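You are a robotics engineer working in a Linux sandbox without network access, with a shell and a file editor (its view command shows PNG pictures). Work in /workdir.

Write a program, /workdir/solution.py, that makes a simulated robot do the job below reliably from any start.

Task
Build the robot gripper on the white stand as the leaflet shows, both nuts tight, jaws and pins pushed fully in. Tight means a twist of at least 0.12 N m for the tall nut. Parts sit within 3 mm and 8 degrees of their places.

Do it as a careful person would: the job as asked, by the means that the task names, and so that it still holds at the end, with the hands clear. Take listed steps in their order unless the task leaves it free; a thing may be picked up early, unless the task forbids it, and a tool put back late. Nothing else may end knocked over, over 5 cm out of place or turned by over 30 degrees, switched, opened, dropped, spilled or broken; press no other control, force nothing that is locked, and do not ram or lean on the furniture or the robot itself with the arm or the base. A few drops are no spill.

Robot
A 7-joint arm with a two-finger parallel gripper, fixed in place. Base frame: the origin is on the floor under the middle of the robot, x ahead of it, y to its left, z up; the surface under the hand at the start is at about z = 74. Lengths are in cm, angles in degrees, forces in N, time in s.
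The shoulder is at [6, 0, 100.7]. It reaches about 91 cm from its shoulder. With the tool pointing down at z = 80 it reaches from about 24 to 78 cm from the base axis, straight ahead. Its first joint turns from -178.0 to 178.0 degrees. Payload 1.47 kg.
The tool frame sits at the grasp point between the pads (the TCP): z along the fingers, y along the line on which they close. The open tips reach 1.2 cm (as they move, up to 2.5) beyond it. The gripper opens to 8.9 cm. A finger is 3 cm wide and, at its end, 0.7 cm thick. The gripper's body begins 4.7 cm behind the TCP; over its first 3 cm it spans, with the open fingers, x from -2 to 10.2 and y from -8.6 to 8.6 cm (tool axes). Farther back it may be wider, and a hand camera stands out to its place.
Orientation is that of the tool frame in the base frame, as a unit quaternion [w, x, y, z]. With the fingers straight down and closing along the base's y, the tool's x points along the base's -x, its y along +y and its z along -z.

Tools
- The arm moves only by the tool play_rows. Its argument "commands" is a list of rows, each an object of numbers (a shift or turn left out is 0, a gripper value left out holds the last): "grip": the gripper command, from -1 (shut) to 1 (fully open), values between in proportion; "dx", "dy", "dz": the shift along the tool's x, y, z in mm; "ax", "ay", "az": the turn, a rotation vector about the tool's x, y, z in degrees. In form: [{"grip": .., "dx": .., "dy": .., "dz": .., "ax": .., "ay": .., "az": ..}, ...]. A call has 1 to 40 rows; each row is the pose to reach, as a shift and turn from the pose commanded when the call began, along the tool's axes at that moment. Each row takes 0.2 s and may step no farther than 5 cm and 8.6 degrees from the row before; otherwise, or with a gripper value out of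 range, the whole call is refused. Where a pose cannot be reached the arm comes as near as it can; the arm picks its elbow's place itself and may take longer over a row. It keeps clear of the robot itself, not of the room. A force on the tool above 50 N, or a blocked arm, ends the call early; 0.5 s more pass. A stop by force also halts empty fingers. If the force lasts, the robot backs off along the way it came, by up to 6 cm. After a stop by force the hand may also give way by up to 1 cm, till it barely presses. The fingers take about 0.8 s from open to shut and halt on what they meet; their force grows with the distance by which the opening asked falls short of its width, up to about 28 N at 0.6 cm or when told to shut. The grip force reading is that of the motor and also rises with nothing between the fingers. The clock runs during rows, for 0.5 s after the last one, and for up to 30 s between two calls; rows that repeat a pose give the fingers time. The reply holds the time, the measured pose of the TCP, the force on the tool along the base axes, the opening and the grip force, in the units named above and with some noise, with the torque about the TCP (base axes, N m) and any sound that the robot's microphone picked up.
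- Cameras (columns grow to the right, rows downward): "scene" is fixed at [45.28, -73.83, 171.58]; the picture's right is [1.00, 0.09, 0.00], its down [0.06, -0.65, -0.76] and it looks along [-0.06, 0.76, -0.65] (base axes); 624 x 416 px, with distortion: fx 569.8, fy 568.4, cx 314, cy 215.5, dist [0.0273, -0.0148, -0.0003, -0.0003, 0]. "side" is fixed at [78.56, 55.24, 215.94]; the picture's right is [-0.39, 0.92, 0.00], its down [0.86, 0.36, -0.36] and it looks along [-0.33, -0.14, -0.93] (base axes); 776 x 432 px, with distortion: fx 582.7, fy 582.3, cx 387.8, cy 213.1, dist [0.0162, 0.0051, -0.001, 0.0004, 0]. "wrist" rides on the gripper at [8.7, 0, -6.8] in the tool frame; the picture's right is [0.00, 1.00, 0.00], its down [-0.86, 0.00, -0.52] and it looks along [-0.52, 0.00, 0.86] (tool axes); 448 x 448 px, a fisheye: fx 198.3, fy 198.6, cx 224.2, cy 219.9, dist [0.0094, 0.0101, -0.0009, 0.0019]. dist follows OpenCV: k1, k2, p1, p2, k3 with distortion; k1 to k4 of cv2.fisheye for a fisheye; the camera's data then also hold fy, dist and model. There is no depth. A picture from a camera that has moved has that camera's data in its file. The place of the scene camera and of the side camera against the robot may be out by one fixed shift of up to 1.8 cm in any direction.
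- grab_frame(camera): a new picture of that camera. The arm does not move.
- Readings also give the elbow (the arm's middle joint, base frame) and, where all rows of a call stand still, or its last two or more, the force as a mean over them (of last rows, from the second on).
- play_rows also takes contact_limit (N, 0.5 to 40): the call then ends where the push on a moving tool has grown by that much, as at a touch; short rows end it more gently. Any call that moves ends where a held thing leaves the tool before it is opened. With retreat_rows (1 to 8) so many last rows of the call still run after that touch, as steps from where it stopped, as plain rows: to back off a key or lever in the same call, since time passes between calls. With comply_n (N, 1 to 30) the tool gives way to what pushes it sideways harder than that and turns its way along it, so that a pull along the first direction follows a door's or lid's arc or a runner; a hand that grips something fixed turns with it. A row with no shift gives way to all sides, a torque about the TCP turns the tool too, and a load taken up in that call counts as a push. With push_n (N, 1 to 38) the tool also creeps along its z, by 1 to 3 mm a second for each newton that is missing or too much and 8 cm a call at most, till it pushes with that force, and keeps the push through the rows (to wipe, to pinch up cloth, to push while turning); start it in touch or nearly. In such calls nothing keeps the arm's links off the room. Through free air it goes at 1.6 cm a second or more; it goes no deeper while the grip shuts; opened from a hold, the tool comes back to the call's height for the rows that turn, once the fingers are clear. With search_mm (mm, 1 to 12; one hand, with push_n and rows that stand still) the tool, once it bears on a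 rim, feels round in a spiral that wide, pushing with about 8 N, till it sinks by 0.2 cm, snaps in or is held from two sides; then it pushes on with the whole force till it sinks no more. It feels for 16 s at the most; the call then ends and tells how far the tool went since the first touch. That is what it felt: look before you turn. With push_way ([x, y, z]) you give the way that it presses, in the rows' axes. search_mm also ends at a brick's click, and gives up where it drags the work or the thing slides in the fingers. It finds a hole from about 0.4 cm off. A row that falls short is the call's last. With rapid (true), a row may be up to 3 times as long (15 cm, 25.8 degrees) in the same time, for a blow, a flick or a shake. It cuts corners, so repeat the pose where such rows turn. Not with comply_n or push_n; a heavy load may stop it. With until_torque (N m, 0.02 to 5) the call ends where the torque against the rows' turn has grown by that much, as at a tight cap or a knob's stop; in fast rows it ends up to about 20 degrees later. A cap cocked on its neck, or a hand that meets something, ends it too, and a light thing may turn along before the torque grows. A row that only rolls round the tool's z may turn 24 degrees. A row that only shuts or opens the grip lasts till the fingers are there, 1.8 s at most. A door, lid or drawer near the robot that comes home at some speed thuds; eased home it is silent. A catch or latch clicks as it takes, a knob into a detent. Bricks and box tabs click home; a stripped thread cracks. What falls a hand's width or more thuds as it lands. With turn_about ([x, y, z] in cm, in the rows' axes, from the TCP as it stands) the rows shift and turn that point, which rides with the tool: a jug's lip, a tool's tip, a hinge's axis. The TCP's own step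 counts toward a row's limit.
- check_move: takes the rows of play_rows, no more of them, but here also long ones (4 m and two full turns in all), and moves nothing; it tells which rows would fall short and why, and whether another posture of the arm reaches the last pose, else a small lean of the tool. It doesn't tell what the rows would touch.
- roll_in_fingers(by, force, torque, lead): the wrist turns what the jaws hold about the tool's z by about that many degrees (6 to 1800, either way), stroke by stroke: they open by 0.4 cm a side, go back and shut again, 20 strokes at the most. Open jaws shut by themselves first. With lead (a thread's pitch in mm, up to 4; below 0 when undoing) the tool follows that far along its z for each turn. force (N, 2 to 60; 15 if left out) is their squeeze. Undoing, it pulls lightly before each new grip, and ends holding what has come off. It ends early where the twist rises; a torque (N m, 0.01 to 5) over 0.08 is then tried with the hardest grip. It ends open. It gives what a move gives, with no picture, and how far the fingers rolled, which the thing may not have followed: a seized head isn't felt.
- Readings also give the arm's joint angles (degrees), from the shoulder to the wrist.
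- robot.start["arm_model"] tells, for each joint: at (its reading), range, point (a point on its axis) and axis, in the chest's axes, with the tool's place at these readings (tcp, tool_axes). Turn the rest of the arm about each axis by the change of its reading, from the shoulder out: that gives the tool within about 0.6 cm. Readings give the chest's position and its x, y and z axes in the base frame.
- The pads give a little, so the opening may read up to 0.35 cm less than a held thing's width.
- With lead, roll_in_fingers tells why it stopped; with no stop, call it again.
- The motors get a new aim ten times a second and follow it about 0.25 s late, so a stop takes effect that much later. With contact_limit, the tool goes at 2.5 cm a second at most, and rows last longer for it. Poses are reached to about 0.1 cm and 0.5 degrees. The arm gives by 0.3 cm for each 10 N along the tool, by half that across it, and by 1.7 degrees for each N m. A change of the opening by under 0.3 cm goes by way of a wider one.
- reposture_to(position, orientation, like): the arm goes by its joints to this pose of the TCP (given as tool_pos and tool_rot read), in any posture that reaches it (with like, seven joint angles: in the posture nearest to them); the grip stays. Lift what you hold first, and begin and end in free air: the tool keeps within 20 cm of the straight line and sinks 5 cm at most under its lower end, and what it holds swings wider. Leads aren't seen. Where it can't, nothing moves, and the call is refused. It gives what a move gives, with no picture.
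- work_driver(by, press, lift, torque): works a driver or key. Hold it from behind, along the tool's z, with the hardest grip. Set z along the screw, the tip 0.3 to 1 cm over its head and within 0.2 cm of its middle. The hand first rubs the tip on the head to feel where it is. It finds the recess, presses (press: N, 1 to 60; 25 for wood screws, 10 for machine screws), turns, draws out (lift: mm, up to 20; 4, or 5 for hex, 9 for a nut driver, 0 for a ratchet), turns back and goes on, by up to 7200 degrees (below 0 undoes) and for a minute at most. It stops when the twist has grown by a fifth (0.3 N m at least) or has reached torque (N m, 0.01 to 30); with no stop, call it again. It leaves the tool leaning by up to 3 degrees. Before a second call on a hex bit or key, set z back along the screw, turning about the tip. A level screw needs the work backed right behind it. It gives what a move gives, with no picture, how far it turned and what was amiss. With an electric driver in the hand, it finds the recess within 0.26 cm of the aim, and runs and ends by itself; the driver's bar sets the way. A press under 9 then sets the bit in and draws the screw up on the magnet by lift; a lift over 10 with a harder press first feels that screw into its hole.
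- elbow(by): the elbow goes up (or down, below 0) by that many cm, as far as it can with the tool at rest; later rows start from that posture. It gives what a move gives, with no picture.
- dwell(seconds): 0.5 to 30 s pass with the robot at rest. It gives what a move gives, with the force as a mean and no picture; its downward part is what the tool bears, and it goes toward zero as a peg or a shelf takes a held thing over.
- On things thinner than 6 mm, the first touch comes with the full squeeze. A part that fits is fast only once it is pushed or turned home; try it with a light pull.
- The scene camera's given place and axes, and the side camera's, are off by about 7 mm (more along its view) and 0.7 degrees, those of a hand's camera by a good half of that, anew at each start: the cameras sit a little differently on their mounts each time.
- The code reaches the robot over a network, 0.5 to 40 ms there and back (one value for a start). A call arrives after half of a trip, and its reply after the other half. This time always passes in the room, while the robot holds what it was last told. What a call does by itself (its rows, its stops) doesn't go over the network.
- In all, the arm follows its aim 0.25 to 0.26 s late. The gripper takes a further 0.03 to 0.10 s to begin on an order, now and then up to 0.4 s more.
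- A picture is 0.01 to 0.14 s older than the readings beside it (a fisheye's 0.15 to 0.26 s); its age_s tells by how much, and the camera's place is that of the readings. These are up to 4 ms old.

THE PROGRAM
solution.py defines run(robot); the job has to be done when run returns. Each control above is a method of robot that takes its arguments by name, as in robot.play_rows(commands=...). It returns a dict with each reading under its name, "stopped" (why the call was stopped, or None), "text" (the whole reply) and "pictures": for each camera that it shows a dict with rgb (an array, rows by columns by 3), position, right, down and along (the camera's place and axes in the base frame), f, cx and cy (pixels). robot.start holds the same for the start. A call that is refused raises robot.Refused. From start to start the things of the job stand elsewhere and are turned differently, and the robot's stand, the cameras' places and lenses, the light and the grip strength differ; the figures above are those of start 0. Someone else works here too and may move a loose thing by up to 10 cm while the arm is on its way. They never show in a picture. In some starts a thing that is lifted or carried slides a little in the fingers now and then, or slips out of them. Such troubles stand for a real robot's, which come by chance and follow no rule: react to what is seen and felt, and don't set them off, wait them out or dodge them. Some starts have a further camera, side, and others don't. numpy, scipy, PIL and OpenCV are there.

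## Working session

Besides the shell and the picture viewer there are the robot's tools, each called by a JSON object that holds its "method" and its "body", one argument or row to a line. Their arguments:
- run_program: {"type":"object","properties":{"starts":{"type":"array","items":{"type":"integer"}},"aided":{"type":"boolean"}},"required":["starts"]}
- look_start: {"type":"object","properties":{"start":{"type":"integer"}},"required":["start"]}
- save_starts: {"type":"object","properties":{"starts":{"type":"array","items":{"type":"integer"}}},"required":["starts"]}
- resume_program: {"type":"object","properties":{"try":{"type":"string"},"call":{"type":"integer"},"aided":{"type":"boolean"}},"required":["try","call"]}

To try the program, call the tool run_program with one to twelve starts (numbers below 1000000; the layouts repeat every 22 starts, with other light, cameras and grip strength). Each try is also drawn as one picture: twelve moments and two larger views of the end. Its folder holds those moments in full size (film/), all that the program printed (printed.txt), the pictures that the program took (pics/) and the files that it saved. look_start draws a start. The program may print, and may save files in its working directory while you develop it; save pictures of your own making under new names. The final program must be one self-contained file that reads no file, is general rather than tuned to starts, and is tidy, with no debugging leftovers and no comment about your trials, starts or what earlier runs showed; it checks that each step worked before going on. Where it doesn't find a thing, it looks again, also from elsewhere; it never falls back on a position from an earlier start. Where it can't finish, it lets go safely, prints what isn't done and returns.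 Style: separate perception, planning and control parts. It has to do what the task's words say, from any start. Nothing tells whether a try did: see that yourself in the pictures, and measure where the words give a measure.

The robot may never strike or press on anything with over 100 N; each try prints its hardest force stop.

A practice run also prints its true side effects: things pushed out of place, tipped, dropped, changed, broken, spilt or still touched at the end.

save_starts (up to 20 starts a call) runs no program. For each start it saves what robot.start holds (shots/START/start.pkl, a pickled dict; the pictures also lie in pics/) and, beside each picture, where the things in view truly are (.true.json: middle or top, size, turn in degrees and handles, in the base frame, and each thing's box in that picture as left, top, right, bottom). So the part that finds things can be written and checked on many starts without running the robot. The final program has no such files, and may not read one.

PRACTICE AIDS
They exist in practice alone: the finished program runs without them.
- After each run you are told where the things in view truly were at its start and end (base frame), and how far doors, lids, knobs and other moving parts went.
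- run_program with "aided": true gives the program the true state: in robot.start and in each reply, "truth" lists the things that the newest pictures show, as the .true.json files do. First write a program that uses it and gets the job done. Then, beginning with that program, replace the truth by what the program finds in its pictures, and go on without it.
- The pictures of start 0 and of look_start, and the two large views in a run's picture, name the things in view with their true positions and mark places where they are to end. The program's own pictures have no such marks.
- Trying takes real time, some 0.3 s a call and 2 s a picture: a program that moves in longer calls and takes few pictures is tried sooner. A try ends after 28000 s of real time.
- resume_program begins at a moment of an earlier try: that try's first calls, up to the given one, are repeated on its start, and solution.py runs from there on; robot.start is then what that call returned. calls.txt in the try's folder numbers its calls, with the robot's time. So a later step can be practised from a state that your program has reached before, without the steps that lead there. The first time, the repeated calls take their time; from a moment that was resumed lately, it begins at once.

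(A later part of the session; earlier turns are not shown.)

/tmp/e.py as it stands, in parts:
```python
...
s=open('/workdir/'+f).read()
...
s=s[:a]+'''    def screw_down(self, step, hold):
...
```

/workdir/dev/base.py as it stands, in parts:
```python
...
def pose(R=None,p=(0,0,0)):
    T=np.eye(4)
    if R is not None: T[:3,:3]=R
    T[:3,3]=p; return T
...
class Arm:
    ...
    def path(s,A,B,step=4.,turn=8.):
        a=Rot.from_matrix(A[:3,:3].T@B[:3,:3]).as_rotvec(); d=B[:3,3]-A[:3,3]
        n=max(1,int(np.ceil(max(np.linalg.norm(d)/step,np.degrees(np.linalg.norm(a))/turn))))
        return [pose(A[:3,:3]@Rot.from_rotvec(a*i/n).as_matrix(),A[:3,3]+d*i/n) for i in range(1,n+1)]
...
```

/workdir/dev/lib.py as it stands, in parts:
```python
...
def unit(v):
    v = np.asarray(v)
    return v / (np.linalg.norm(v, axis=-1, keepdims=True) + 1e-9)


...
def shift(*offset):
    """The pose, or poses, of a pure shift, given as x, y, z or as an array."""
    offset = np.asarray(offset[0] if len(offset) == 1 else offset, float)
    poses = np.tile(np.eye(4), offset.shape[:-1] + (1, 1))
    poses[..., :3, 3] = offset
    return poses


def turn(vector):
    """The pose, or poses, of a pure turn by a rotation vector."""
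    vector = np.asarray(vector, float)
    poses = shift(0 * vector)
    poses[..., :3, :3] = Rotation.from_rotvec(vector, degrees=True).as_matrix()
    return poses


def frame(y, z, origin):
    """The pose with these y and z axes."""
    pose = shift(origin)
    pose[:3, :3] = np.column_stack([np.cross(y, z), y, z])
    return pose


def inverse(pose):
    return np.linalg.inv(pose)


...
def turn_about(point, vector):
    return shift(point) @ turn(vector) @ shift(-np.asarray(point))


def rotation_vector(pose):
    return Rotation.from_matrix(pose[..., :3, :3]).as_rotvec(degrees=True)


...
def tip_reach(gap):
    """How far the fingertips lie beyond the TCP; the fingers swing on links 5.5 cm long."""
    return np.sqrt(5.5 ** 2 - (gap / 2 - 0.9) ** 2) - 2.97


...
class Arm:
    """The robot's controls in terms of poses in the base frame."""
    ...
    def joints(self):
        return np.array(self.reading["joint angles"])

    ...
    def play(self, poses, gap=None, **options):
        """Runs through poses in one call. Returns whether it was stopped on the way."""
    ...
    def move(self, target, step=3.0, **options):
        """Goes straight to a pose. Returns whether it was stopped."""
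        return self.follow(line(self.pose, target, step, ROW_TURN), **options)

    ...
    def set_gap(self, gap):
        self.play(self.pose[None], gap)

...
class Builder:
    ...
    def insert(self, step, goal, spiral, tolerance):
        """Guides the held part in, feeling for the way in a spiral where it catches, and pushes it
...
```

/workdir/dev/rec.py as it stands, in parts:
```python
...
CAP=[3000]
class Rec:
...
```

```bash
cd /workdir && cat src/31_grasps.py
```

```text
PAD_HALF_WIDTH = 1.5


@dataclass
class Grip:
    """Two opposite faces of a part: the ends, along one axis, of a box in the part's frame."""
    axis: int
    low: tuple
    high: tuple
    cost: float = 0.0


def round_grip(diameter, bottom, top, cost=0.0):
    return Grip(1, (0, -diameter / 2, bottom), (0, diameter / 2, top), cost)


def end_grip(length, x, y, middle=0.0):
    return Grip(2, (middle - x, -y, 0), (middle + x, y, length), 3)


GRIPS = {
    "adapter": [Grip(0, (-2.8, -2.9, 0), (2.8, 2.9, 1.0)),
                Grip(1, (-1.5, -4.2, 0), (1.5, 4.2, 1.0), 3)],
    "gasket": [Grip(0, (-2.4, -3.3, 0), (2.4, 3.3, 0.2)),
               Grip(1, (-1.8, -3.9, 0), (1.8, 3.9, 0.2), 1.5)],
    "housing": [Grip(0, (-2.4, -3.3, 0), (2.4, 3.3, 3.6)),
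                Grip(1, (-1.8, -3.9, 0), (1.8, 3.9, 3.6), 1), end_grip(3.6, 2.4, 3.9)],
    "sensor": [round_grip(1.48, 1.9, 4.15), round_grip(1.0, 0.1, 1.9, 3), end_grip(4.38, 0.3, 0.3)],
    "spring": [round_grip(3.0, 0, 1.55), end_grip(1.55, 1.1, 1.1)],
    "piston": [round_grip(1.18, 1.0, 3.25), round_grip(3.18, 0.15, 0.9, 2), end_grip(3.4, 0.3, 0.3)],
    "guide": [Grip(1, (-4.3, -1.58, 0.6), (4.3, 1.58, 1.9)),
              Grip(1, (-1.8, -3.9, 0), (1.8, 3.9, 0.6), 1),
              Grip(1, (2.4, -1.58, 0), (5.6, 1.58, 0.6), 2),
              Grip(0, (-2.4, 1.6, 0), (2.4, 3.3, 0.6), 3)],
    "nut": [round_grip(1.6, 1.2, 2.52), end_grip(2.6, 0.4, 0.4)],
    "jaw": [Grip(1, (-1.7, -1.1, 1.35), (1.7, 1.1, 2.25)),
            Grip(0, (-1.7, -1.1, 0), (1.7, 1.1, 2.25), 1),
            *(Grip(axis, (-0.6, -0.6, 2.25), (0.6, 0.6, 3.8), 1) for axis in (0, 1)),
            end_grip(4.0, 0.45, 0.45)],
    "finger": [Grip(1, (-1.1, -1.05, 0), (0.2, 1.05, 4.6)),
               Grip(0, (-1.1, -1.05, 0), (1.1, 1.05, 2.6), 0.5), end_grip(6.3, 0.25, 0.55, -0.45)],
    "pin": [round_grip(1.38, 2.5, 3.95), round_grip(0.45, 0.15, 2.5, 3), end_grip(4.1, 0.2, 0.2)],
    "pad": [Grip(axis, (-1.2, -1.1, 0), (0.8, 1.1, 2.0), float(axis != 1)) for axis in range(3)]}


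@lru_cache(maxsize=2)
def grasps(kind):
    """The ways to hold a part: tool poses in its frame, widths held and costs."""
    poses, widths, costs = map(np.concatenate, zip(*(
        grasps_by(kind.solid, grip, pitch) for grip in GRIPS[kind.name]
        for pitch in range(0, 1 if (kind.symmetry, grip.axis) == (ROUND, 2) else 360, 15))))
    poses = np.vstack([poses, poses @ turn(180 * Z)]).astype(np.float32)
    return poses, np.tile(widths, 2), np.tile(costs - costs.min(), 2)


def grasps_by(solid, grip, pitch):
    """The grasps by one grip that come from one direction. A grasp is the cheaper, the farther
    the pads reach over the faces and the nearer they hold to the part's middle."""
    low, high = np.array(grip.low), np.array(grip.high)
    width, centre = (high - low)[grip.axis], (low + high) / 2
    base = frame(np.eye(3)[grip.axis], -X if grip.axis == 2 else -Z, centre) @ turn(pitch * Y)
    face = lattice(*(np.linspace(a, b, 1 + 14 * (b > a and i != grip.axis))
                     for i, (a, b) in enumerate(zip(low, high)))).reshape(-1, 3)
    x, _, z = apply(inverse(base), face).T
    depths = np.r_[np.arange(z.max(), z.min() + 0.15, -max(0.15, np.ptp(z) / 11)), z.max() + (0.3, 0.55)]
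    offset, depth = lattice(np.arange(-6, 7) * 0.4, depths).reshape(-1, 2).T
    inside = np.minimum(PAD_HALF_WIDTH - np.abs(x - offset[:, None]), depth[:, None] - z)
    shares = (inside > 0.02) / np.maximum((inside > 0.02).sum(1, keepdims=True), 1)
    spread = np.sqrt(np.abs(shares @ (x * x + z * z) - (shares @ x) ** 2 - (shares @ z) ** 2))
    bite = inside.max(1)
    costs = (grip.cost + 0.6 / np.clip(bite, 0.05, 1.3) + 0.2 / np.clip(spread, 0.02, 0.8)
             + 0.3 * np.abs(shares @ x) + 0.25 * np.abs(offset) + 0.1 * (depth - shares @ z))
    origins = offset[:, None] * X + (depth - tip_reach(width))[:, None] * Z
    good = (bite >= min(0.27, solid.high[2] - 0.01)) & (spread > 0.13)
    points = apply(inverse(base), solid.points[:700])
    points[:, 1] = np.abs(points[:, 1])
    points = points[(points[:, 1] > width / 2 + 0.05) | (points[:, 2] < origins[:, 2].max() - 4)]
    for gap in (width, min(width + 1.2, OPEN_GAP)):
        for box in hand_boxes(gap)[[0, 2, 6]]:
            good[good] = box_distance(points - origins[good, None], *box).min(1, initial=1) > 0.15
    return base @ shift(origins[good]), np.full(good.sum(), width), costs[good]


def equivalents(kind, pose):
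    """The poses in which a part fills the same space. For a round part, the first has a level y."""
    if kind.symmetry == ROUND and abs(pose[2, 2]) < 0.9999:
        pose = frame(unit(np.cross(Z, pose[:3, 2])), pose[:3, 2], pose[:3, 3])
    return pose @ turn(np.linspace(0, 360, kind.symmetry or 24, endpoint=False)[:, None] * Z)


STEEPEST_LEAN = 62
BACK_OFF = 3.5
LEAST_ROOM = 0.05


@dataclass
class Hold:
    """The hand at a part: the poses of both, the width held and the opening to come or go with."""
    part: np.ndarray
    tool: np.ndarray
    width: float
    opening: float
    cost: float


class Site:
    """A place where a part is taken or left, in any one of some poses. With the part the hand
    moves along a way (a vector that points away); without it, along its fingers."""

    def __init__(self, kinematics, obstacles, kind, poses, way=4 * Z, steepest=STEEPEST_LEAN,
                 choices=None, misses=()):
        self.kinematics, self.obstacles, self.poses, self.way = kinematics, obstacles, poses, way
        self.misses = misses
        self.grasps, self.widths, self.grasp_costs = choices or grasps(kind)
        self.holds = {}
        leans = np.degrees(np.arccos(np.clip(-self.grasps[:, :3, 2] @ poses[:, 2, :3].T, -1, 1)))
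        self.costs = np.full(leans.shape, np.inf)
        for width in np.unique(self.widths):
            pairs = np.argwhere((leans <= steepest) & (self.widths == width)[:, None])
            for first in range(0, len(pairs), 2000):
                grasp, pose = pairs[first:first + 2000].T
                self.costs[grasp, pose] = self._rough_costs(poses[pose] @ self.grasps[grasp], width)
        self.costs += (leans / 40) ** 2 + leans / 60

    def _rough_costs(self, tools, width):
        """What reach, the things under the fingertips and earlier misses add to the cost."""
        sides = width / 2 + np.array([0.1, 0.65])
        tips = lattice(np.linspace(-1.55, 1.55, 7), np.r_[sides, -sides], [tip_reach(width)])
        tips = apply(tools, tips.reshape(-1, 3))
        heights = (tips[..., 2] - self.obstacles.skyline(tips)).min(1)
        costs = np.where(heights > -0.03, 6 * np.maximum(0.2 - heights, 0), np.inf)
        costs[np.isfinite(costs)] += self.kinematics.postures(tools[np.isfinite(costs)])[1]
        for miss in self.misses:
            apart = inverse(miss) @ tools
            costs += 4 * apart[:, 1, 1] ** 4 * apart[:, 2, 2] ** 16 * np.exp(-(apart[:, :3, 3] ** 2).sum(1))
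        return costs

    def hold(self, grasp):
        """A good hold with one of the grasps, or None if the hand has no room for it."""
        if grasp not in self.holds:
            holds = []
            for pose in np.argsort(self.costs[grasp]):
                least = min([hold.cost for hold in holds], default=np.inf)
                if self.costs[grasp, pose] + 0.15 * len(holds) >= least:
                    break
                holds += filter(None, [self._fit_hand(grasp, pose)])
            self.holds[grasp] = min(holds, key=lambda hold: hold.cost, default=None)
        return self.holds[grasp]

    def is_open(self):
        """Whether the hand has room for any grasp."""
        return plan_transfer(self, self) is not None

    def _fit_hand(self, grasp, pose):
        tool, width = self.poses[pose] @ self.grasps[grasp], self.widths[grasp]
        shut = AMPLE_ROOM
        for share in np.linspace(0, 1, 3):
            shut = min(shut, self.obstacles.clearance(shift(share * self.way) @ tool, width))
            if shut < LEAST_ROOM:
                return None
        prices = []
        for opening in np.unique(np.minimum(width + np.array([0.5, 0.8, 1.3]), OPEN_GAP))[::-1]:
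            room = min(shut, self.obstacles.clearance(tool, opening, BACK_OFF))
            if room >= LEAST_ROOM:
                prices.append((0.12 / room + 0.35 / (opening - width) - 0.56, opening))
            if room == shut:
                break
        if not prices:
            return None
        price, opening = min(prices)
        behind = tool @ shift(-BACK_OFF * Z)
        ends = np.array([shift(self.way) @ tool, behind, raised(tool, TABLE_Z + 20)])
        if (np.isinf(self.kinematics.postures(ends)[1]).any()
                or any(self.obstacles.clearance(shift(up * Z) @ behind, opening) < LEAST_ROOM for up in (2, 5))):
            return None
        return Hold(self.poses[pose], tool, width, opening, self.costs[grasp, pose] + price)


@dataclass
class Transfer:
    take: Hold
    leave: Hold
    cost: float


def plan_transfer(source, target, limit=np.inf):
    """The cheapest way to bring a part from one site to another in one grasp, or None."""
    bounds = source.grasp_costs + source.costs.min(1) + target.costs.min(1)
    best, slack = None, 0.0
    for grasp in np.argsort(bounds)[:400]:
        if bounds[grasp] + slack >= limit:
            break
        if (take := source.hold(grasp)) and (leave := target.hold(grasp)):
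            cost = source.grasp_costs[grasp] + take.cost + leave.cost
            slack += 0.05
            if cost < limit:
                best, limit = Transfer(take, leave, cost), cost
    return best


def free_spots(kinematics, scene, part, origin, count):
    """Level places with room all round, within easy reach and away from the table's edge, that
    lie near a part's way from its origin to the stand."""
    spots = apply(scene.stand, lattice(np.arange(-40, 41, 1.5), np.arange(-10, 12, 1.5), [0]).reshape(-1, 3))
    patch = lattice(*[np.linspace(-1, 1, 15) * (part.kind.solid.reach + 0.7)] * 2, [0]).reshape(-1, 3)
    heights = scene.ground(spots[:, None] + rotate(scene.stand, patch), -2)
    spots[:, 2] = heights.max(1)
    spots = spots[np.ptp(heights, axis=1) < 0.05]
    room = np.min([solid.distance(apply(inverse(pose), spots + Z)) - 4 * (solid in (STAND, LEAFLET))
                   for solid, pose in scene.things(part) if solid not in MATS], axis=0)
    reach = np.linalg.norm((spots - kinematics.shoulder)[:, :2], axis=1)
    ways = np.linspace(origin, spots, 20) - scene.stand[:3, 3]
    past_stand = np.linalg.norm(ways[5:, :, :2], axis=-1).min(0) < 7
    carried = np.linalg.norm(spots - origin, axis=1) + np.linalg.norm(ways[-1], axis=1)
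    merits = (np.minimum(room - part.kind.solid.reach, 4) - ((reach - 51) / 9) ** 2
              - 0.04 * carried - 1.5 * past_stand)
    for _ in range(count):
        spot = spots[merits.argmax()]
        merits[np.linalg.norm(spots - spot, axis=1) < 8] = -np.inf
        yield spot


def settled(kind, pose, scene):
    """The pose in which a part comes to rest that is let go just over the ground."""
    points = apply(pose, kind.solid.points)
    righting = swing(rotate(pose, kind.nearest_rest(pose[2, :3])), Z)
    pose = turn_about(points[points[:, 2].argmin()], righting) @ pose
    points = apply(pose, kind.solid.points)
    return shift(0, 0, -(points[:, 2] - scene.ground(points)).min()) @ pose


def resting_poses(kind, rest, spot, stand):
    """Poses of a part that lies on a spot with one direction up, turned in all ways."""
    attitude = turn(swing(rest, Z)) @ shift(-kind.solid.middle)
    attitude = shift(0, 0, -apply(attitude, kind.solid.points)[:, 2].min()) @ attitude
    yaws = rotation_vector(stand)[2] + np.arange(0, 360, 30)
    poses = shift(spot) @ turn(yaws[:, None] * Z) @ attitude
    if abs(rest[2]) == 1:
        return poses
    spins = np.linspace(0, 360, kind.symmetry or 8, endpoint=False)
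    return (poses[:, None] @ turn(spins[:, None] * Z)).reshape(-1, 4, 4)
```

```bash
cd /workdir && sed -n 52,70p src/11_shapes.py; cat dev/rec.py; ls dev; cd dev; python3 zoom.py 022_start2005 53.1 19.0 76.8 845 876 8 7
```

```text
GUIDE = Solid(
    Block(SLATE, (11.2, 3.16), [0, 0.6]),
    Block(SLATE, (4.8, 7.8), [0, 0.6], 0.6),
    Block(SLATE, (8.6, 3.16), [0.2, 1.9]),
    Block(HOLE, (9.0, 1.56), [0.6, 1.9]),
    Block(HOLE, (9.0, 2.3), [0.6, 1.5]),
    rod(HOLE, 1.3, [0, 0.6]),
    *(rod(HOLE, 0.68, [0, 0.6], at=at) for at in STUDS))
NUT = Solid(
    rod(BRASS, 1.15, [0, 1.4]),
    rod(BRASS, 1.6, [1.2, 2.52, (2.6, -0.05)]),
    rod(HOLE, 0.62, [0, 2.6]))
JAW = Solid(
    Block(METAL, (3.4, 2.2), [0, 0.75]),
    Block(METAL, (3.4, 1.4), [0.5, 1.7]),
    Block(METAL, (3.4, 2.2), [1.35, 2.25]),
    Block(METAL, (1.2, 1.2), [2.1, 3.8, (4.0, -0.16)]),
    rod(HOLE, 0.6, [-0.6, 0.6], at=(0, 0, 3.1), axes=ALONG_Y))
FINGER = Solid(
"""development harness: logs notes/calls, saves builder state before each step"""
import os;os.environ['OPENBLAS_NUM_THREADS']='1'
import lib,pickle,time,resource,numpy as np,cv2,copy
np.set_printoptions(precision=2,suppress=True,linewidth=200)
from lib import *
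NAME={'adapter plate':'adapter','flat gasket':'gasket','gripper housing':'housing','return spring':'spring','gripper piston':'piston','piston sensor':'sensor','jaw guide':'guide','base jaw':'jaw','gripper finger':'finger','locking pin':'pin','finger pad':'pad','tall nut':'nut'}
def slim(v):
    d={k:x for k,x in v.__dict__.items() if k not in('tones','colour_bins','edge_distances')}
    for k in('rgb','usable'):d[k]=cv2.imencode('.png',d[k])[1]
    return d
def fat(d):
    v=View.__new__(View);v.__dict__.update(d)
    for k in('rgb','usable'):setattr(v,k,cv2.imdecode(d[k],-1))
    return v
def state(b):
    s=b.scene;return dict(stand=s.stand,leaflet=s.leaflet,poses=[p.pose for p in s.parts],fitted={k:s.parts.index(p) for k,p in s.fitted.items()},E=b.arm.camera_error,grey=b.arm.grey,pose=b.arm.pose)
def scene_of(d):
    s=Scene(d['stand'],d['leaflet'])
    for p,T in zip(s.parts,d['poses']):p.pose=T
    s.fitted={k:s.parts[i] for k,i in d['fitted'].items()};return s
def notes(run):
    import glob
    f=open(glob.glob(f'/workdir/runs/{run}')[0]+'/notes.pkl','rb');out=[]
    while True:
        try:out.append(pickle.load(f))
        except Exception:return out
def inotes(run):
    import glob
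    f=open(glob.glob(f'/workdir/runs/{run}')[0]+'/notes.pkl','rb')
    while True:
        try:yield pickle.load(f)
        except EOFError:return
class Done(BaseException):pass
CAP=[3000]
class Rec:
    def __init__(s,r):s.r=r;s.start=r.start;s.Refused=r.Refused;s.n=0;s.clock=0;s.truth=r.start.get('truth');s.f=open('rec.txt','w')
    def __getattr__(s,k):
        def call(**kw):
            if s.clock>CAP[0] or os.path.exists('/workdir/STOP'):raise Done
            a={x:(len(y) if x=='commands' else np.round(y,2).tolist() if isinstance(y,list) else y) for x,y in kw.items()}
            try:r=getattr(s.r,k)(**kw)
            except s.Refused as e:print('REFUSED',k,a,e,file=s.f,flush=True);raise
            s.n+=1;s.clock=r.get('clock',s.clock)
            if k=='grab_frame':s.truth=r.get('truth')
            print(s.n,k,a,'=>',r.get('stopped') or '',' | '.join(l for l in r['text'].split('\n') if not l.startswith(('chest','elbow','joints allow','truth')))[:900] if k!='grab_frame' else '',file=s.f,flush=True)
            return r
        return call
def main(robot,resume=None,first=0,last=99,cap=2800,hook=None):
    CAP[0]=cap
    R=Rec(robot);log=open('log.txt','w');nf=open('notes.pkl','wb');st=int(os.getcwd().split('start')[-1].split('_')[0]);B=[];cnt=[0]
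    def note(tag,*a,views=None,things=(),builder=None,**kw):
        if builder:B.append(builder);return
        if tag=='STEP':kw['kin']=B[0].kinematics;a+=(resource.getrusage(0).ru_maxrss//1000,)
        t=' '.join(f'{x:.2f}' if isinstance(x,(float,np.floating)) else str(x).strip() for x in a)
        for k,T in things:
            c=[x for x in R.truth or () if NAME.get(x['name'])==k];m=apply(T,KINDS[k].solid.middle)
            if c:
                x=min(c,key=lambda x:np.linalg.norm(x['centre']-m));t+=f" TRUE{x['centre']-m} tilt {x['tilt']}/{angle_between(T[:3,2],Z):.0f}"
        print(f'#{cnt[0]} c{R.n} t{R.clock:.0f} cpu{time.process_time():.0f}',tag,t,file=log,flush=True);cnt[0]+=1
        pickle.dump(dict(tag=tag,a=a,n=R.n,views=[slim(v) for v in views or ()],things=things,truth=R.truth,state=state(B[0]) if B else None,**kw),nf);nf.flush()
        if tag=='STEP' and a[0]>=last:raise Done
    lib.note=note;lib.print=lambda *a:None
    try:
        if resume:
            d=next(n for n in inotes(f'{resume}_start{st}') if n['tag']=='STEP' and n['a'][0]==first);R.n=d['n'];K=d['kin'];d=d['state']
            b=Builder(Arm(R),K,scene_of(d));b.arm.camera_error,b.arm.grey,b.arm.pose=d['E'],d['grey'],d['pose'];B.append(b);hook and hook(b);b.build();b.stand_clear()
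        else:lib.run(R)
        B[0].arm.picture()
    except Done:pass
    except Exception:
        import traceback;print('CRASH',traceback.format_exc(),file=log,flush=True)
    note('END',[s.title for s in B[0].undone()][:2])
__pycache__
ba.py
base.py
c1.py
ds.py
e1.py
e2.py
e3.py
e_.py
ed.py
ed2.py
fin.py
final.py
final_v1.py
final_v2.py
h1.py
h2.py
h3.py
h4.py
h5.py
ins.py
lg.sh
lib.py
lib_v1.py
m1.py
m2.py
m3.py
m4.py
m5.py
mis.sh
probe.py
q1.py
rec.py
sheet.py
show.py
slips.py
sum.sh
t1.py
t2.py
t3.py
t4.py
t5.py
t6.py
t7.py
t8.py
truth.py
viz.py
zoom.py
```

View /workdir/pics/v.png

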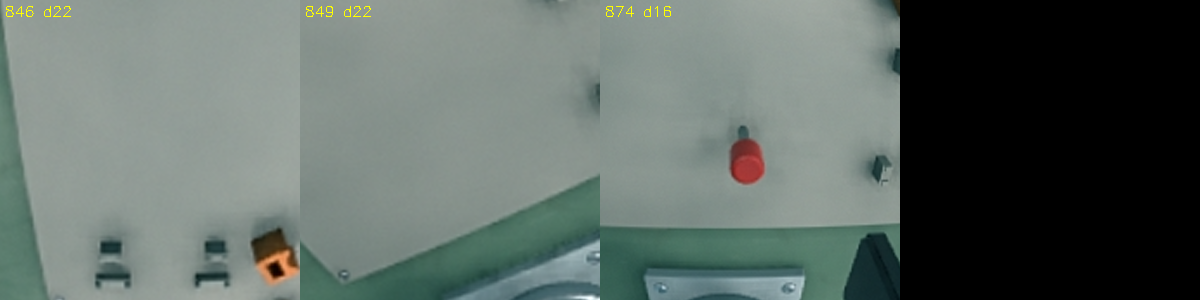

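```bash
cd /workdir && for r in runs/017_* runs/021_* runs/015_*; do echo -n "${r##*/}: "; grep -h " stroke " $r/log.txt | python3 -c "
import sys,re
L=[l for l in sys.stdin]
g=[float(l.split()[-2]) for l in L]
print(len(L),'grip',min(g) if g else 0,max(g) if g else 0, ''.join(('M' if '0.18 ' in l[:50] else 't')+('+' if 'True' in l else '-') for l in L))
"; done; grep -h " stroke " runs/021_start55/log.txt | head -8
```

```text
017_start22: 18 grip 20.5 21.6 M-M-M-M-M-M-t-t-t-t-t+M-M-M-M-M-M-t+
017_start23: 34 grip 20.3 21.6 M-M-M-M-M-M-t-t-t-t-t-t-t-t-t-t-t-t-M-M-M-M-M-M-t-t-t-t-t-t-t-t-t-t+
017_start24: 14 grip 27.4 28.1 M-M-M-M-M-M-t+M-M-M-M-M-M-t+
017_start25: 14 grip 27.4 28.3 M-M-M-M-M-M-t+M-M-M-M-M-M-t+
017_start26: 14 grip 27.6 28.4 M-M-M-M-M-M-t+M-M-M-M-M-M-t+
017_start27: 14 grip 25.4 26.4 M-M-M-M-M-M-t+M-M-M-M-M-M-t+
017_start28: 14 grip 27.4 28.4 M-M-M-M-M-M-t+M-M-M-M-M-M-t+
017_start29: 14 grip 27.4 28.4 M-M-M-M-M-M-t+M-M-M-M-M-M-t+
017_start30: 14 grip 23.4 24.3 M-M-M-M-M-M-t+M-M-M-M-M-M-t+
017_start35: 16 grip 26.5 27.6 M-M-M-M-M-M-t-t+M-M-M-M-M-M-t-t+
017_start37: 14 grip 27.3 28.3 M-M-M-M-M-M-t+M-M-M-M-M-M-t+
021_start1021: 14 grip 27.5 28.4 M-M-M-M-M-M-t+M-M-M-M-M-M-t+
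021_start50: 14 grip 27.3 28.6 M-M-M-M-M-M-t+M-M-M-M-M-M-t+
021_start51: 14 grip 27.4 28.6 M-M-M-M-M-M-t+M-M-M-M-M-M-t+
021_start52: 14 grip 27.5 28.1 M-M-M-M-M-M-t+M-M-M-M-M-M-t+
021_start53: 14 grip 23.5 24.4 M-M-M-M-M-M-t+M-M-M-M-M-M-t+
021_start54: 14 grip 24.6 25.5 M-M-M-M-M-M-t+M-M-M-M-M-M-t+
021_start55: 15 grip 27.1 28.2 M+M-M+M-M-M+t-t+M+M-M-M+M-M-t+
021_start56: 14 grip 27.4 28.2 M-M-M-M-M-M-t+M-M-M-M-M-M-t+
021_start57: 14 grip 27.5 28.3 M-M-M-M-M-M-t+M-M-M-M-M-M-t+
021_start58: 14 grip 27.7 28.3 M-M-M-M-M-M-t+M-M-M-M-M-M-t+
021_start59: 14 grip 27.5 28.6 M-M-M-M-M-M-t+M-M-M-M-M-M-t+
015_start31: 14 grip 27.6 28.4 M-M-M-M-M-M-t+M-M-M-M-M-M-t+
015_start32: 14 grip 27.4 28.1 M-M-M-M-M-M-t+M-M-M-M-M-M-t+
015_start33: 14 grip 27.6 28.4 M-M-M-M-M-M-t+M-M-M-M-M-M-t+
015_start34: 19 grip 27.4 28.3 M-M-M-M-M-M-t-t+M-M-M-M-M-M-t-t-t-t-t+
015_start36: 14 grip 27.4 28.3 M-M-M-M-M-M-t+M-M-M-M-M-M-t+
015_start38: 17 grip 27.3 28.6 M-M-M-M-M-M-t-t-t-t+M-M-M-M-M-M-t+
015_start39: 14 grip 27.1 28.2 M-M-M-M-M-M-t+M-M-M-M-M-M-t+
015_start40: 15 grip 27.5 28.4 M-M-M-M-M-M-t+M-M-M-M-M-M-t-t+
015_start41: 14 grip 27.4 28.1 M-M-M-M-M-M-t+M-M-M-M-M-M-t+
015_start42: 14 grip 27.7 28.9 M-M-M-M-M-M-t+M-M-M-M-M-M-t+
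015_start43: 16 grip 22.2 23.3 M-M-M-M-M-M-t+M-M-M-M-M-M-t-t-t+
#98 c398 t729 cpu54 stroke 0.18 True stopped in row 9: 0.09 [0.4, 0.5, 0.2] 28.10 1.63
#99 c402 t736 cpu54 stroke 0.18 False  -0.10 [-0.6, 0.0, -0.4] 28.10 1.63
#100 c406 t742 cpu54 stroke 0.18 True stopped in row 3: 0.03 [-0.2, 0.0, 0.1] 27.80 1.66
#101 c410 t750 cpu54 stroke 0.18 False  -0.04 [-0.1, 0.0, 0.3] 27.70 1.64
#102 c414 t758 cpu54 stroke 0.18 False  -0.06 [0.0, -1.4, 0.0] 27.10 1.65
#103 c418 t763 cpu54 stroke 0.18 True stopped in row 3: 0.10 [0.2, 0.1, -0.1] 28.20 1.65
#104 c422 t771 cpu54 stroke 0.12 False  -0.10 [-0.5, 0.9, -0.1] 27.60 1.65
#105 c426 t776 cpu54 stroke 0.12 True stopped in row 2: 0.02 [-0.3, -1.2, -0.2] 27.40 1.62
```

```bash
cd /workdir; cat dev/probe.py; ls -d runs/013* runs/016*; cat runs/013_start*/solution.py | head -70; for r in runs/013_start*; do echo $r; cat $r/printed.txt | cut -c1-170 | head -50; break; done
```

```text
import rec,lib,os,pickle,numpy as np
from lib import *
def setup(robot,run,first):
    st=int(os.getcwd().split('start')[-1].split('_')[0])
    f=open(f'/workdir/runs/{run}_start{st}/notes.pkl','rb')
    while True:
        d=pickle.load(f)
        if d['tag']=='STEP' and d['a'][0]==first:break
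    R=rec.Rec(robot);lib.note=lambda *a,**k:None
    b=Builder(Arm(R),d['kin'],rec.scene_of(d['state']));b.arm.camera_error,b.arm.grey=d['state']['E'],d['state']['grey']
    return R,b
def nut(robot,plan):
    R,b=setup(robot,'012',7);arm=b.arm;log=open('log.txt','w')
    seat=STEPS[7].seat_in(b.scene)
    def P(*a):print(f't{R.clock:.0f}',*[f'{x:.2f}' if isinstance(x,float) else x for x in a],file=log,flush=True)
    def yaw():
        R.grab_frame(camera='wrist');c=[x for x in R.truth or () if x['name']=='tall nut']
        return (c[0]['yaw'],c[0]['centre'][2]) if c else None
    def at(h):
        T=arm.pose.copy();T[:3,3]=seat[:3,3]+(h+tip_reach(1.6))*Z
        T[:3,:3]=frame(np.cross(T[:3,1],-Z),-Z,T[:3,3])[:3,:3] if 0 else T[:3,:3]
        return T
    def stroke(limit,h=1.8,ang=60,pace=8,**kw):
        if arm.joints[6]>170-ang-10:arm.move(arm.pose@turn(-170*Z))
        arm.move(at(h));arm.set_gap(0);f0=arm.reading['ft_force'];g=arm.gap;T0=arm.pose
        s=arm.play(line(arm.pose,arm.pose@turn(ang*Z),1.0,pace),until_torque=limit,**kw)
        r=arm.reading;a=rotation_vector(inverse(T0)@arm.measured)[2]
        arm.set_gap(2.4)
        P('lim',limit,'h',h,'pace',pace,kw,'turned',round(a),'tq',float(np.array(r['torque'])@arm.pose[:3,2]),'f0',f0,'f1',r['ft_force'],'gap',g,r['grip_force'],'yaw',yaw(),(r['stopped'] or '')[:90],r.get('heard') or '')
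        return s
    P('start',yaw(),arm.measured[:3,3]-seat[:3,3],arm.joints)
    plan(stroke,P,arm,yaw,at)
runs/013_start4
runs/016_start4
import sys
sys.path.insert(0,'/workdir/dev')
import probe
def plan(stroke,P,arm,yaw,at):
    for i in range(5):
        if stroke(0.05,ang=120):break
    for l in (0.05,0.07,0.09,0.11,0.13,0.15,0.17,0.19,0.22): stroke(l,pace=3,ang=45)
    for l in (0.15,0.17,0.19,0.22,0.25): stroke(l,h=1.4,pace=3,ang=45)
    for l in (0.15,0.19,0.22,0.25): stroke(l,h=1.4,pace=20,ang=100)
def run(robot):
    probe.nut(robot,plan)
runs/013_start4
```

```bash
cd /workdir && cat $(ls -d runs/016_start* | head -1)/solution.py; for r in runs/016_start*; do echo $r; grep -h -i "probe\|stroke\|roll" $r/log.txt | cut -c1-200 | head -24; done | head -70; grep -h "roll_in" runs/017_start23/rec.txt | cut -c1-700 | head -3
```

```text
import sys
sys.path.insert(0,'/workdir/dev')
import probe
def plan(stroke,P,arm,yaw,at):
    def roll(h,**kw):
        arm.move(at(h));arm.roll(**kw);P('roll',h,kw,arm.reading['fingers rolled'],arm.reading['strokes'],arm.reading['stopped'],'yaw',yaw())
    roll(1.8,by=1800,force=28,torque=0.10,lead=1.0)
    for i in range(6): stroke(0.18,h=1.6,pace=3,ang=45)
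    roll(1.6,by=360,force=15,torque=0.2,lead=1.0)
    roll(1.6,by=360,force=28,torque=0.2,lead=1.0)
    roll(1.6,by=360,force=60,torque=0.2)
    for i in range(2): stroke(0.18,h=1.6,pace=3,ang=45,comply_n=1)
    for i in range(2): stroke(0.18,h=1.6,pace=0.5,ang=12)
    for i in range(2): stroke(0.18,h=1.6,pace=8,ang=160)
    roll(1.6,by=360,force=15,torque=0.2,lead=1.0)
def run(robot):
    probe.nut(robot,plan)
runs/016_start4
t738 roll 1.80 {'by': 1800, 'force': 28, 'torque': 0.1, 'lead': 1.0} 208.00 4 the twist at the wrist rose to the torque asked for yaw (-175.0, 83.9)
t821 roll 1.60 {'by': 360, 'force': 15, 'torque': 0.2, 'lead': 1.0} 110.00 4 it turns too hard, or the strokes slip, at about 0.17 N m yaw (168.0, 83.9)
t850 roll 1.60 {'by': 360, 'force': 28, 'torque': 0.2, 'lead': 1.0} 196.00 4 the twist at the wrist rose to the torque asked for yaw (166.0, 83.9)
t884 roll 1.60 {'by': 360, 'force': 60, 'torque': 0.2} 360.00 3 None yaw (164.0, 83.9)
t990 roll 1.60 {'by': 360, 'force': 15, 'torque': 0.2, 'lead': 1.0} 360.00 4 None yaw (159.0, 83.9)
420 roll_in_fingers {'by': 1800, 'force': 28, 'torque': 0.1, 'lead': 1.0} =>  clock: 672.6 | tool_pos: [43.99, 2.95, 86.83] | tool_rot: [-0.002, -0.259, 0.966, 0.002] | ft_force: [-0.2, -0.7, -0.4] | mean force: [-0.04, 0.16, -0.06] | torque: [0.01, 0.0, -0.02] | finger_gap: 2.56 | grip_force: 0.1 | joint angles: [-8.6, -8.4, 12.9, 143.5, 3.0, 45.0, 152.0] | fingers rolled: 1050.0 | strokes: 7
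422 roll_in_fingers {'by': 1800, 'force': 28, 'torque': 0.1, 'lead': 1.0} =>  clock: 732.5 | tool_pos: [43.96, 2.97, 86.66] | tool_rot: [0.002, -0.26, 0.965, -0.002] | ft_force: [0.2, -0.5, -0.1] | mean force: [-0.06, 0.19, 0.04] | torque: [-0.01, -0.03, 0.05] | finger_gap: 2.56 | grip_force: 0.0 | joint angles: [-9.7, -8.7, 14.3, 144.2, 2.7, 44.0, 152.3] | fingers rolled: 900.0 | strokes: 6
424 roll_in_fingers {'by': 1800, 'force': 28, 'torque': 0.1, 'lead': 1.0} => the twist at the wrist rose to the torque asked for clock: 789.9 | tool_pos: [43.99, 3.0, 86.93] | tool_rot: [0.002, 0.43, 0.903, -0.003] | ft_force: [0.6, -0.3, 0.2] | mean force: [0.15, 0.15, 0.31] | torque: [0.04, 0.0, 0.0] | finger_gap: 2.56 | grip_force: 0.0 | joint angles: [12.4, -8.5, -7.7, 143.7, -2.2, 44.8, -122.8] | fingers rolled: 424.0 | strokes: 7 | stopped: the twist at the wrist rose to the torque asked for
```

```bash
cd /workdir && sed 's/f0 \[[^]]*\] f1 \[[^]]*\] //; s/stopped in row \([0-9]*\): the torque against the turn/R\1/' runs/013_start4/log.txt | cut -c1-150; sed 's/f0 \[[^]]*\] f1 \[[^]]*\] //' runs/016_start4/log.txt | cut -c1-120; sed -n 355,372p runs/022_start2005/calls.txt | tr '\n' ';'; grep -h "^430\|^431\|^432\|^433" runs/017_start23/rec.txt | cut -c1-400
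```

```text
t0 start (40.0, 84.0) [-0.    0.06  4.05] [ 42.2  12.8   5.7 118.3  -1.9  49.7 155. ]
t716 lim 0.05 h 1.80 pace 8 {} turned 120 tq -0.01 gap 1.65 27.90 yaw (-79.0, 84.0)  
t728 lim 0.05 h 1.80 pace 8 {} turned 77 tq 0.03 gap 1.64 27.60 yaw (-156.0, 83.9) stopped in row 11: the torque grew by the amount asked; the command
t732 lim 0.05 h 1.80 pace 3 {} turned 2 tq -0.05 gap 1.67 28.30 yaw (-157.0, 83.9) stopped in row 3: the torque grew by the amount asked; the commande
t736 lim 0.07 h 1.80 pace 3 {} turned 6 tq 0.05 gap 1.66 28.40 yaw (-163.0, 83.9) stopped in row 3: the torque grew by the amount asked; the commanded
t740 lim 0.09 h 1.80 pace 3 {} turned 6 tq 0.03 gap 1.64 28.00 yaw (-169.0, 83.9) stopped in row 3: the torque grew by the amount asked; the commanded
t744 lim 0.11 h 1.80 pace 3 {} turned 5 tq -0.01 gap 1.65 27.70 yaw (-173.0, 83.9) stopped in row 3: the torque grew by the amount asked; the commande
t750 lim 0.13 h 1.80 pace 3 {} turned 17 tq 0.02 gap 1.65 28.00 yaw (-177.0, 83.9) stopped in row 7: the torque grew by the amount asked; the commande
t754 lim 0.15 h 1.80 pace 3 {} turned 6 tq 0.06 gap 1.64 27.90 yaw (179.0, 83.9) stopped in row 3: the torque grew by the amount asked; the commanded 
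t761 lim 0.17 h 1.80 pace 3 {} turned 45 tq -0.11 gap 1.64 27.90 yaw (176.0, 83.9)  
t770 lim 0.19 h 1.80 pace 3 {} turned 44 tq -0.14 gap 1.62 27.80 yaw (174.0, 83.9)  
t783 lim 0.22 h 1.80 pace 3 {} turned 44 tq -0.10 gap 1.65 28.30 yaw (173.0, 83.9)  
t792 lim 0.15 h 1.40 pace 3 {} turned 44 tq 0.09 gap 1.64 28.00 yaw (172.0, 83.9) stopped in row 16: the torque grew by the amount asked; the commande
t800 lim 0.17 h 1.40 pace 3 {} turned 45 tq -0.10 gap 1.66 27.60 yaw (171.0, 83.9)  
t807 lim 0.19 h 1.40 pace 3 {} turned 45 tq -0.13 gap 1.65 27.40 yaw (170.0, 83.9)  
t820 lim 0.22 h 1.40 pace 3 {} turned 45 tq -0.13 gap 1.61 28.00 yaw (169.0, 83.9)  
t827 lim 0.25 h 1.40 pace 3 {} turned 45 tq -0.06 gap 1.64 28.20 yaw (168.0, 83.9)  
t837 lim 0.15 h 1.40 pace 20 {} turned 30 tq 0.09 gap 1.63 27.80 yaw (168.0, 83.9) stopped in row 2: the torque grew by the amount asked; the commande
t842 lim 0.19 h 1.40 pace 20 {} turned 100 tq -0.09 gap 1.65 27.90 yaw (167.0, 83.9)  
t847 lim 0.22 h 1.40 pace 20 {} turned 100 tq -0.02 gap 1.67 27.90 yaw (167.0, 83.9)  
t858 lim 0.25 h 1.40 pace 20 {} turned 100 tq -0.07 gap 1.61 28.00 yaw (166.0, 83.9)  
t0 start (40.0, 84.0) [-0.    0.06  4.05] [ 42.2  12.8   5.7 118.3  -1.9  49.7 155. ]
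t738 roll 1.80 {'by': 1800, 'force': 28, 'torque': 0.1, 'lead': 1.0} 208.00 4 the twist at the wrist rose to the torque 
t745 lim 0.18 h 1.60 pace 3 {} turned 45 tq -0.07 gap 1.61 27.80 yaw (177.0, 83.9)  
t753 lim 0.18 h 1.60 pace 3 {} turned 45 tq -0.08 gap 1.63 27.70 yaw (175.0, 83.9)  
t762 lim 0.18 h 1.60 pace 3 {} turned 45 tq -0.06 gap 1.63 27.50 yaw (174.0, 83.9)  
t771 lim 0.18 h 1.60 pace 3 {} turned 44 tq -0.09 gap 1.65 27.60 yaw (172.0, 83.9)  
t784 lim 0.18 h 1.60 pace 3 {} turned 44 tq -0.09 gap 1.64 28.10 yaw (171.0, 83.9)  
t792 lim 0.18 h 1.60 pace 3 {} turned 45 tq -0.04 gap 1.64 28.00 yaw (170.0, 83.9)  
t821 roll 1.60 {'by': 360, 'force': 15, 'torque': 0.2, 'lead': 1.0} 110.00 4 it turns too hard, or the strokes slip, at 
t850 roll 1.60 {'by': 360, 'force': 28, 'torque': 0.2, 'lead': 1.0} 196.00 4 the twist at the wrist rose to the torque a
t884 roll 1.60 {'by': 360, 'force': 60, 'torque': 0.2} 360.00 3 None yaw (164.0, 83.9)
t892 lim 0.18 h 1.60 pace 3 {'comply_n': 1} turned 45 tq -0.08 gap 1.66 28.50 yaw (163.0, 83.9)  
t906 lim 0.18 h 1.60 pace 3 {'comply_n': 1} turned 45 tq -0.12 gap 1.61 27.60 yaw (163.0, 83.9)  
t916 lim 0.18 h 1.60 pace 0.50 {} turned 12 tq -0.07 gap 1.64 28.20 yaw (162.0, 83.9)  
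t926 lim 0.18 h 1.60 pace 0.50 {} turned 12 tq -0.01 gap 1.64 27.50 yaw (162.0, 83.9)  
t943 lim 0.18 h 1.60 pace 8 {} turned 160 tq -0.06 gap 1.61 28.10 yaw (161.0, 83.9)  
t959 lim 0.18 h 1.60 pace 8 {} turned 160 tq -0.13 gap 1.63 28.10 yaw (160.0, 83.9)  
t990 roll 1.60 {'by': 360, 'force': 15, 'torque': 0.2, 'lead': 1.0} 360.00 4 None yaw (159.0, 83.9)
355 497.2 s play_rows;356 499.1 s play_rows;357 500.2 s play_rows;358 501.8 s play_rows;359 503.1 s play_rows;360 503.8 s play_rows;361 565.0 s roll_in_fingers;362 565.7 s play_rows;363 635.3 s roll_in_fingers;364 636.0 s play_rows;365 660.2 s roll_in_fingers;366 660.9 s play_rows;367 661.6 s play_rows;368 662.5 s play_rows;369 666.5 s play_rows;370 667.4 s play_rows;371 669.3 s play_rows;372 670.4 s play_rows;430 play_rows {'commands': 1} =>  clock: 798.3 | tool_pos: [44.01, 2.96, 86.7] | tool_rot: [0.002, 0.741, 0.672, -0.002] | ft_force: [0.0, -0.3, 0.5] | mean force: [-0.22, -0.07, 0.03] | torque: [0.03, 0.0, 0.03] | finger_gap: 2.98 | grip_force: 0.1 | joint angles: [9.0, -8.2, -4.4, 143.8, -1.3, 44.4, -78.8]
431 play_rows {'commands': 1} =>  clock: 799.5 | tool_pos: [44.01, 2.96, 86.7] | tool_rot: [0.002, 0.741, 0.672, -0.002] | ft_force: [-0.5, 0.0, 0.2] | mean force: [-0.2, 0.17, 0.06] | torque: [0.0, 0.03, 0.0] | finger_gap: 1.67 | grip_force: 20.7 | joint angles: [9.0, -8.2, -4.4, 143.8, -1.3, 44.4, -78.8]
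432 play_rows {'commands': 16, 'until_torque': 0.18} =>  clock: 803.2 | tool_pos: [44.01, 2.98, 86.71] | tool_rot: [0.002, 0.941, 0.337, -0.002] | ft_force: [0.4, 0.2, 0.3] | torque: [0.0, 0.04, 0.11] | finger_gap: 1.67 | grip_force: 20.5 | joint angles: [5.6, -8.1, -0.9, 143.7, -0.6, 44.5, -34.3]
433 play_rows {'commands': 1} =>  clock: 804.3 | tool_pos: [44.01, 2.98, 86.71] | tool_rot: [0.003, 0.942, 0.335, -0.002] | ft_force: [-0.3, -0.3, 0.6] | mean force: [0.06, 0.42, -0.09] | torque: [-0.01, 0.02, -0.01] | finger_gap: 2.92 | grip_force: 0.0 | joint angles: [5.6, -8.1, -0.9, 143.7, -0.6, 44.6, -34.1]
```

```bash
cd /workdir && cat > dev/probe2.py <<'P'
import rec,lib,os,numpy as np
from lib import *
class N:
    """nut probe; resume right after the hand has gone to the begin of the first stroke (tips 1.6 over the nut's foot)"""
    def __init__(s,robot):
        rec.CAP[0]=1e9
        s.R=rec.Rec(robot);s.arm=Arm(s.R);s.log=open('log.txt','w');T=s.arm.pose
        y=unit(T[:3,1]*(1,1,0));s.T=frame(y,-Z,T[:3,3])@turn((-60-s.arm.joints[6])*Z)
        s.arm.move(s.T);s.y0=None;s.last=0
        s.P('start',s.yaw(),s.T[:3,3],s.arm.joints)
    def P(s,*a):print(f't{s.R.clock:.0f}',*[f'{x:.2f}' if isinstance(x,float) else x for x in a],file=s.log,flush=True)
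    def yaw(s):
        s.R.grab_frame(camera='wrist');c=[x for x in s.R.truth or () if x['name']=='tall nut' and np.linalg.norm((x['centre']-s.T[:3,3])[:2])<1]
        if not c:return None
        if s.y0 is None:s.y0=c[0]['yaw']
        return int((s.y0-c[0]['yaw']+90)%360-90)
    def tq(s):return -float(np.array(s.arm.reading['torque'])@s.arm.pose[:3,2])
    def stroke(s,lim=None,ang=45,pace=3,off=(0,0,0),tilt=(0,0,0),load=(0,0,0),gap=0,fly=None,tag='',quiet=False,**kw):
        arm=s.arm;tip=tip_reach(1.6)*Z
        H=shift(off)@turn_about(tip-.45*Z,np.array(tilt,float))
        arm.move(s.T@H)
        if fly:arm.set_gap(fly)
        else:arm.set_gap(gap)
        g=arm.gap;f=arm.reading['grip_force']
        n=int(np.ceil(abs(ang)/pace));rows=[s.T@turn(a*Z)@shift(load)@H for a in np.linspace(0,ang,n+1)[1:]]
        if any(load):arm.move(s.T@shift(load)@H)
        if lim:kw['until_torque']=lim
        st=arm.play(np.array(rows),gap if fly else None,**kw)
        r=arm.reading;a=rotation_vector(inverse(s.T@H)@arm.measured)[2];q=s.tq()
        arm.set_gap(2.6)
        if not quiet:s.P(tag,'+' if st else '-','turned',round(a),'tq',q,'f',r['ft_force'],'gap',g,r['finger_gap'],r['grip_force'],'YAW',s.yaw(),r.get('heard') or '')
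        return st
P
cat > solution.py <<'P'
import sys
sys.path.insert(0,'/workdir/dev')
import probe2
def run(robot):
    n=probe2.N(robot)
    def S(k,**kw):
        for i in range(k):
            try:n.stroke(tag=str(kw).replace("'",""),**kw)
            except Exception as e:n.P('ERR',kw,str(e)[:150]);n.arm.set_gap(2.6);break
    for l in (.06,.08,.09,.10,.11,.12):S(1,lim=l)
    S(6)
    S(2,ang=120,pace=24)
    S(2,ang=140,pace=70,rapid=True)
    S(2,off=(0,0,-.5))
    S(2,off=(0,0,.25))
    S(3,ang=80,pace=8,fly=2.6)
    S(3,ang=160,pace=20,fly=5)
    S(2,load=(0,.12,0))
    S(2,load=(0,.25,0))
    S(2,tilt=(6,0,0))
    S(2,tilt=(0,10,0),off=(0,0,-.2))
    S(2,off=(1.2,0,0))
    S(2,off=(1.45,0,0))
P
sed -n 366,369p runs/022_start2005/calls.txt
```

```text
366 660.9 s play_rows
367 661.6 s play_rows
368 662.5 s play_rows
369 666.5 s play_rows
```

{"method": "resume_program", "body": {
  "try": "022_start2005",
  "call": 367,
  "aided": true
}}

```text
start 2005: the program ran to its end; ended at 942 s after 190 calls; force stops 0; side effects: none; picture: runs/023_start2005/film.png
truly, at the start (base frame, cm): adapter plate middle [50.9, 38.7, 74.5], turned 144.0 degrees; flat gasket middle [29.6, 51.1, 75.6], turned -45.0 degrees; gripper housing middle [11.1, 48.3, 76.6], turned 105.0 degrees; return spring middle [47.2, 27.6, 75.5], turned -75.0 degrees; gripper piston middle [30.2, 74.9, 75.7], turned 69.0 degrees; piston sensor middle [30.2, 61.1, 76.2], turned 5.0 degrees; jaw guide middle [32.4, 24.3, 75.0], turned -16.0 degrees; base jaw middle [24.0, 44.2, 76.8], turned 85.0 degrees; gripper finger middle [63.0, -11.5, 77.1], turned 53.0 degrees; locking pin middle [73.8, 3.5, 74.7], turned -86.0 degrees; finger pad middle [52.8, 8.3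, 75.8], turned 166.0 degrees; base jaw middle [69.4, 24.7, 76.0], turned -157.0 degrees; gripper finger middle [39.6, 17.2, 77.1], turned 35.0 degrees; locking pin middle [63.7, 17.5, 75.5], turned -43.0 degrees; finger pad middle [49.1, 2.8, 75.5], turned 84.0 degrees; tall nut middle [53.0, 22.8, 76.1], turned -131.0 degrees
truly, at the end (base frame, cm): adapter plate middle [41.7, 31.9, 77.5], turned 135.0 degrees; flat gasket middle [41.7, 31.8, 78.2], turned 135.0 degrees; gripper housing middle [42.5, 31.1, 80.1], turned -46.0 degrees; return spring middle [41.7, 31.9, 79.7], turned -11.0 degrees; gripper piston middle [41.7, 31.8, 82.2], turned -61.0 degrees; piston sensor middle [42.3, 27.4, 80.9], turned 67.0 degrees; jaw guide middle [41.8, 31.8, 82.9], turned -45.0 degrees; base jaw middle [24.0, 44.2, 76.8], turned 85.0 degrees; gripper finger middle [63.0, -11.5, 77.1], turned 53.0 degrees; locking pin middle [73.8, 3.5, 74.7], turned -86.0 degrees; finger pad middle [52.8, 8.3, 75.8], turned 166.0 degrees; base jaw middle [69.4, 24.7, 76.0], turned -157.0 degrees; gripper finger middle [39.6, 17.2, 77.1], turned 35.0 degrees; locking pin middle [63.7, 17.5, 75.5], turned -43.0 degrees; finger pad middle [49.1, 2.8, 75.5], turned 84.0 degrees; tall nut middle [39.6, 29.7, 83.9], turned -129.0 degrees
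```

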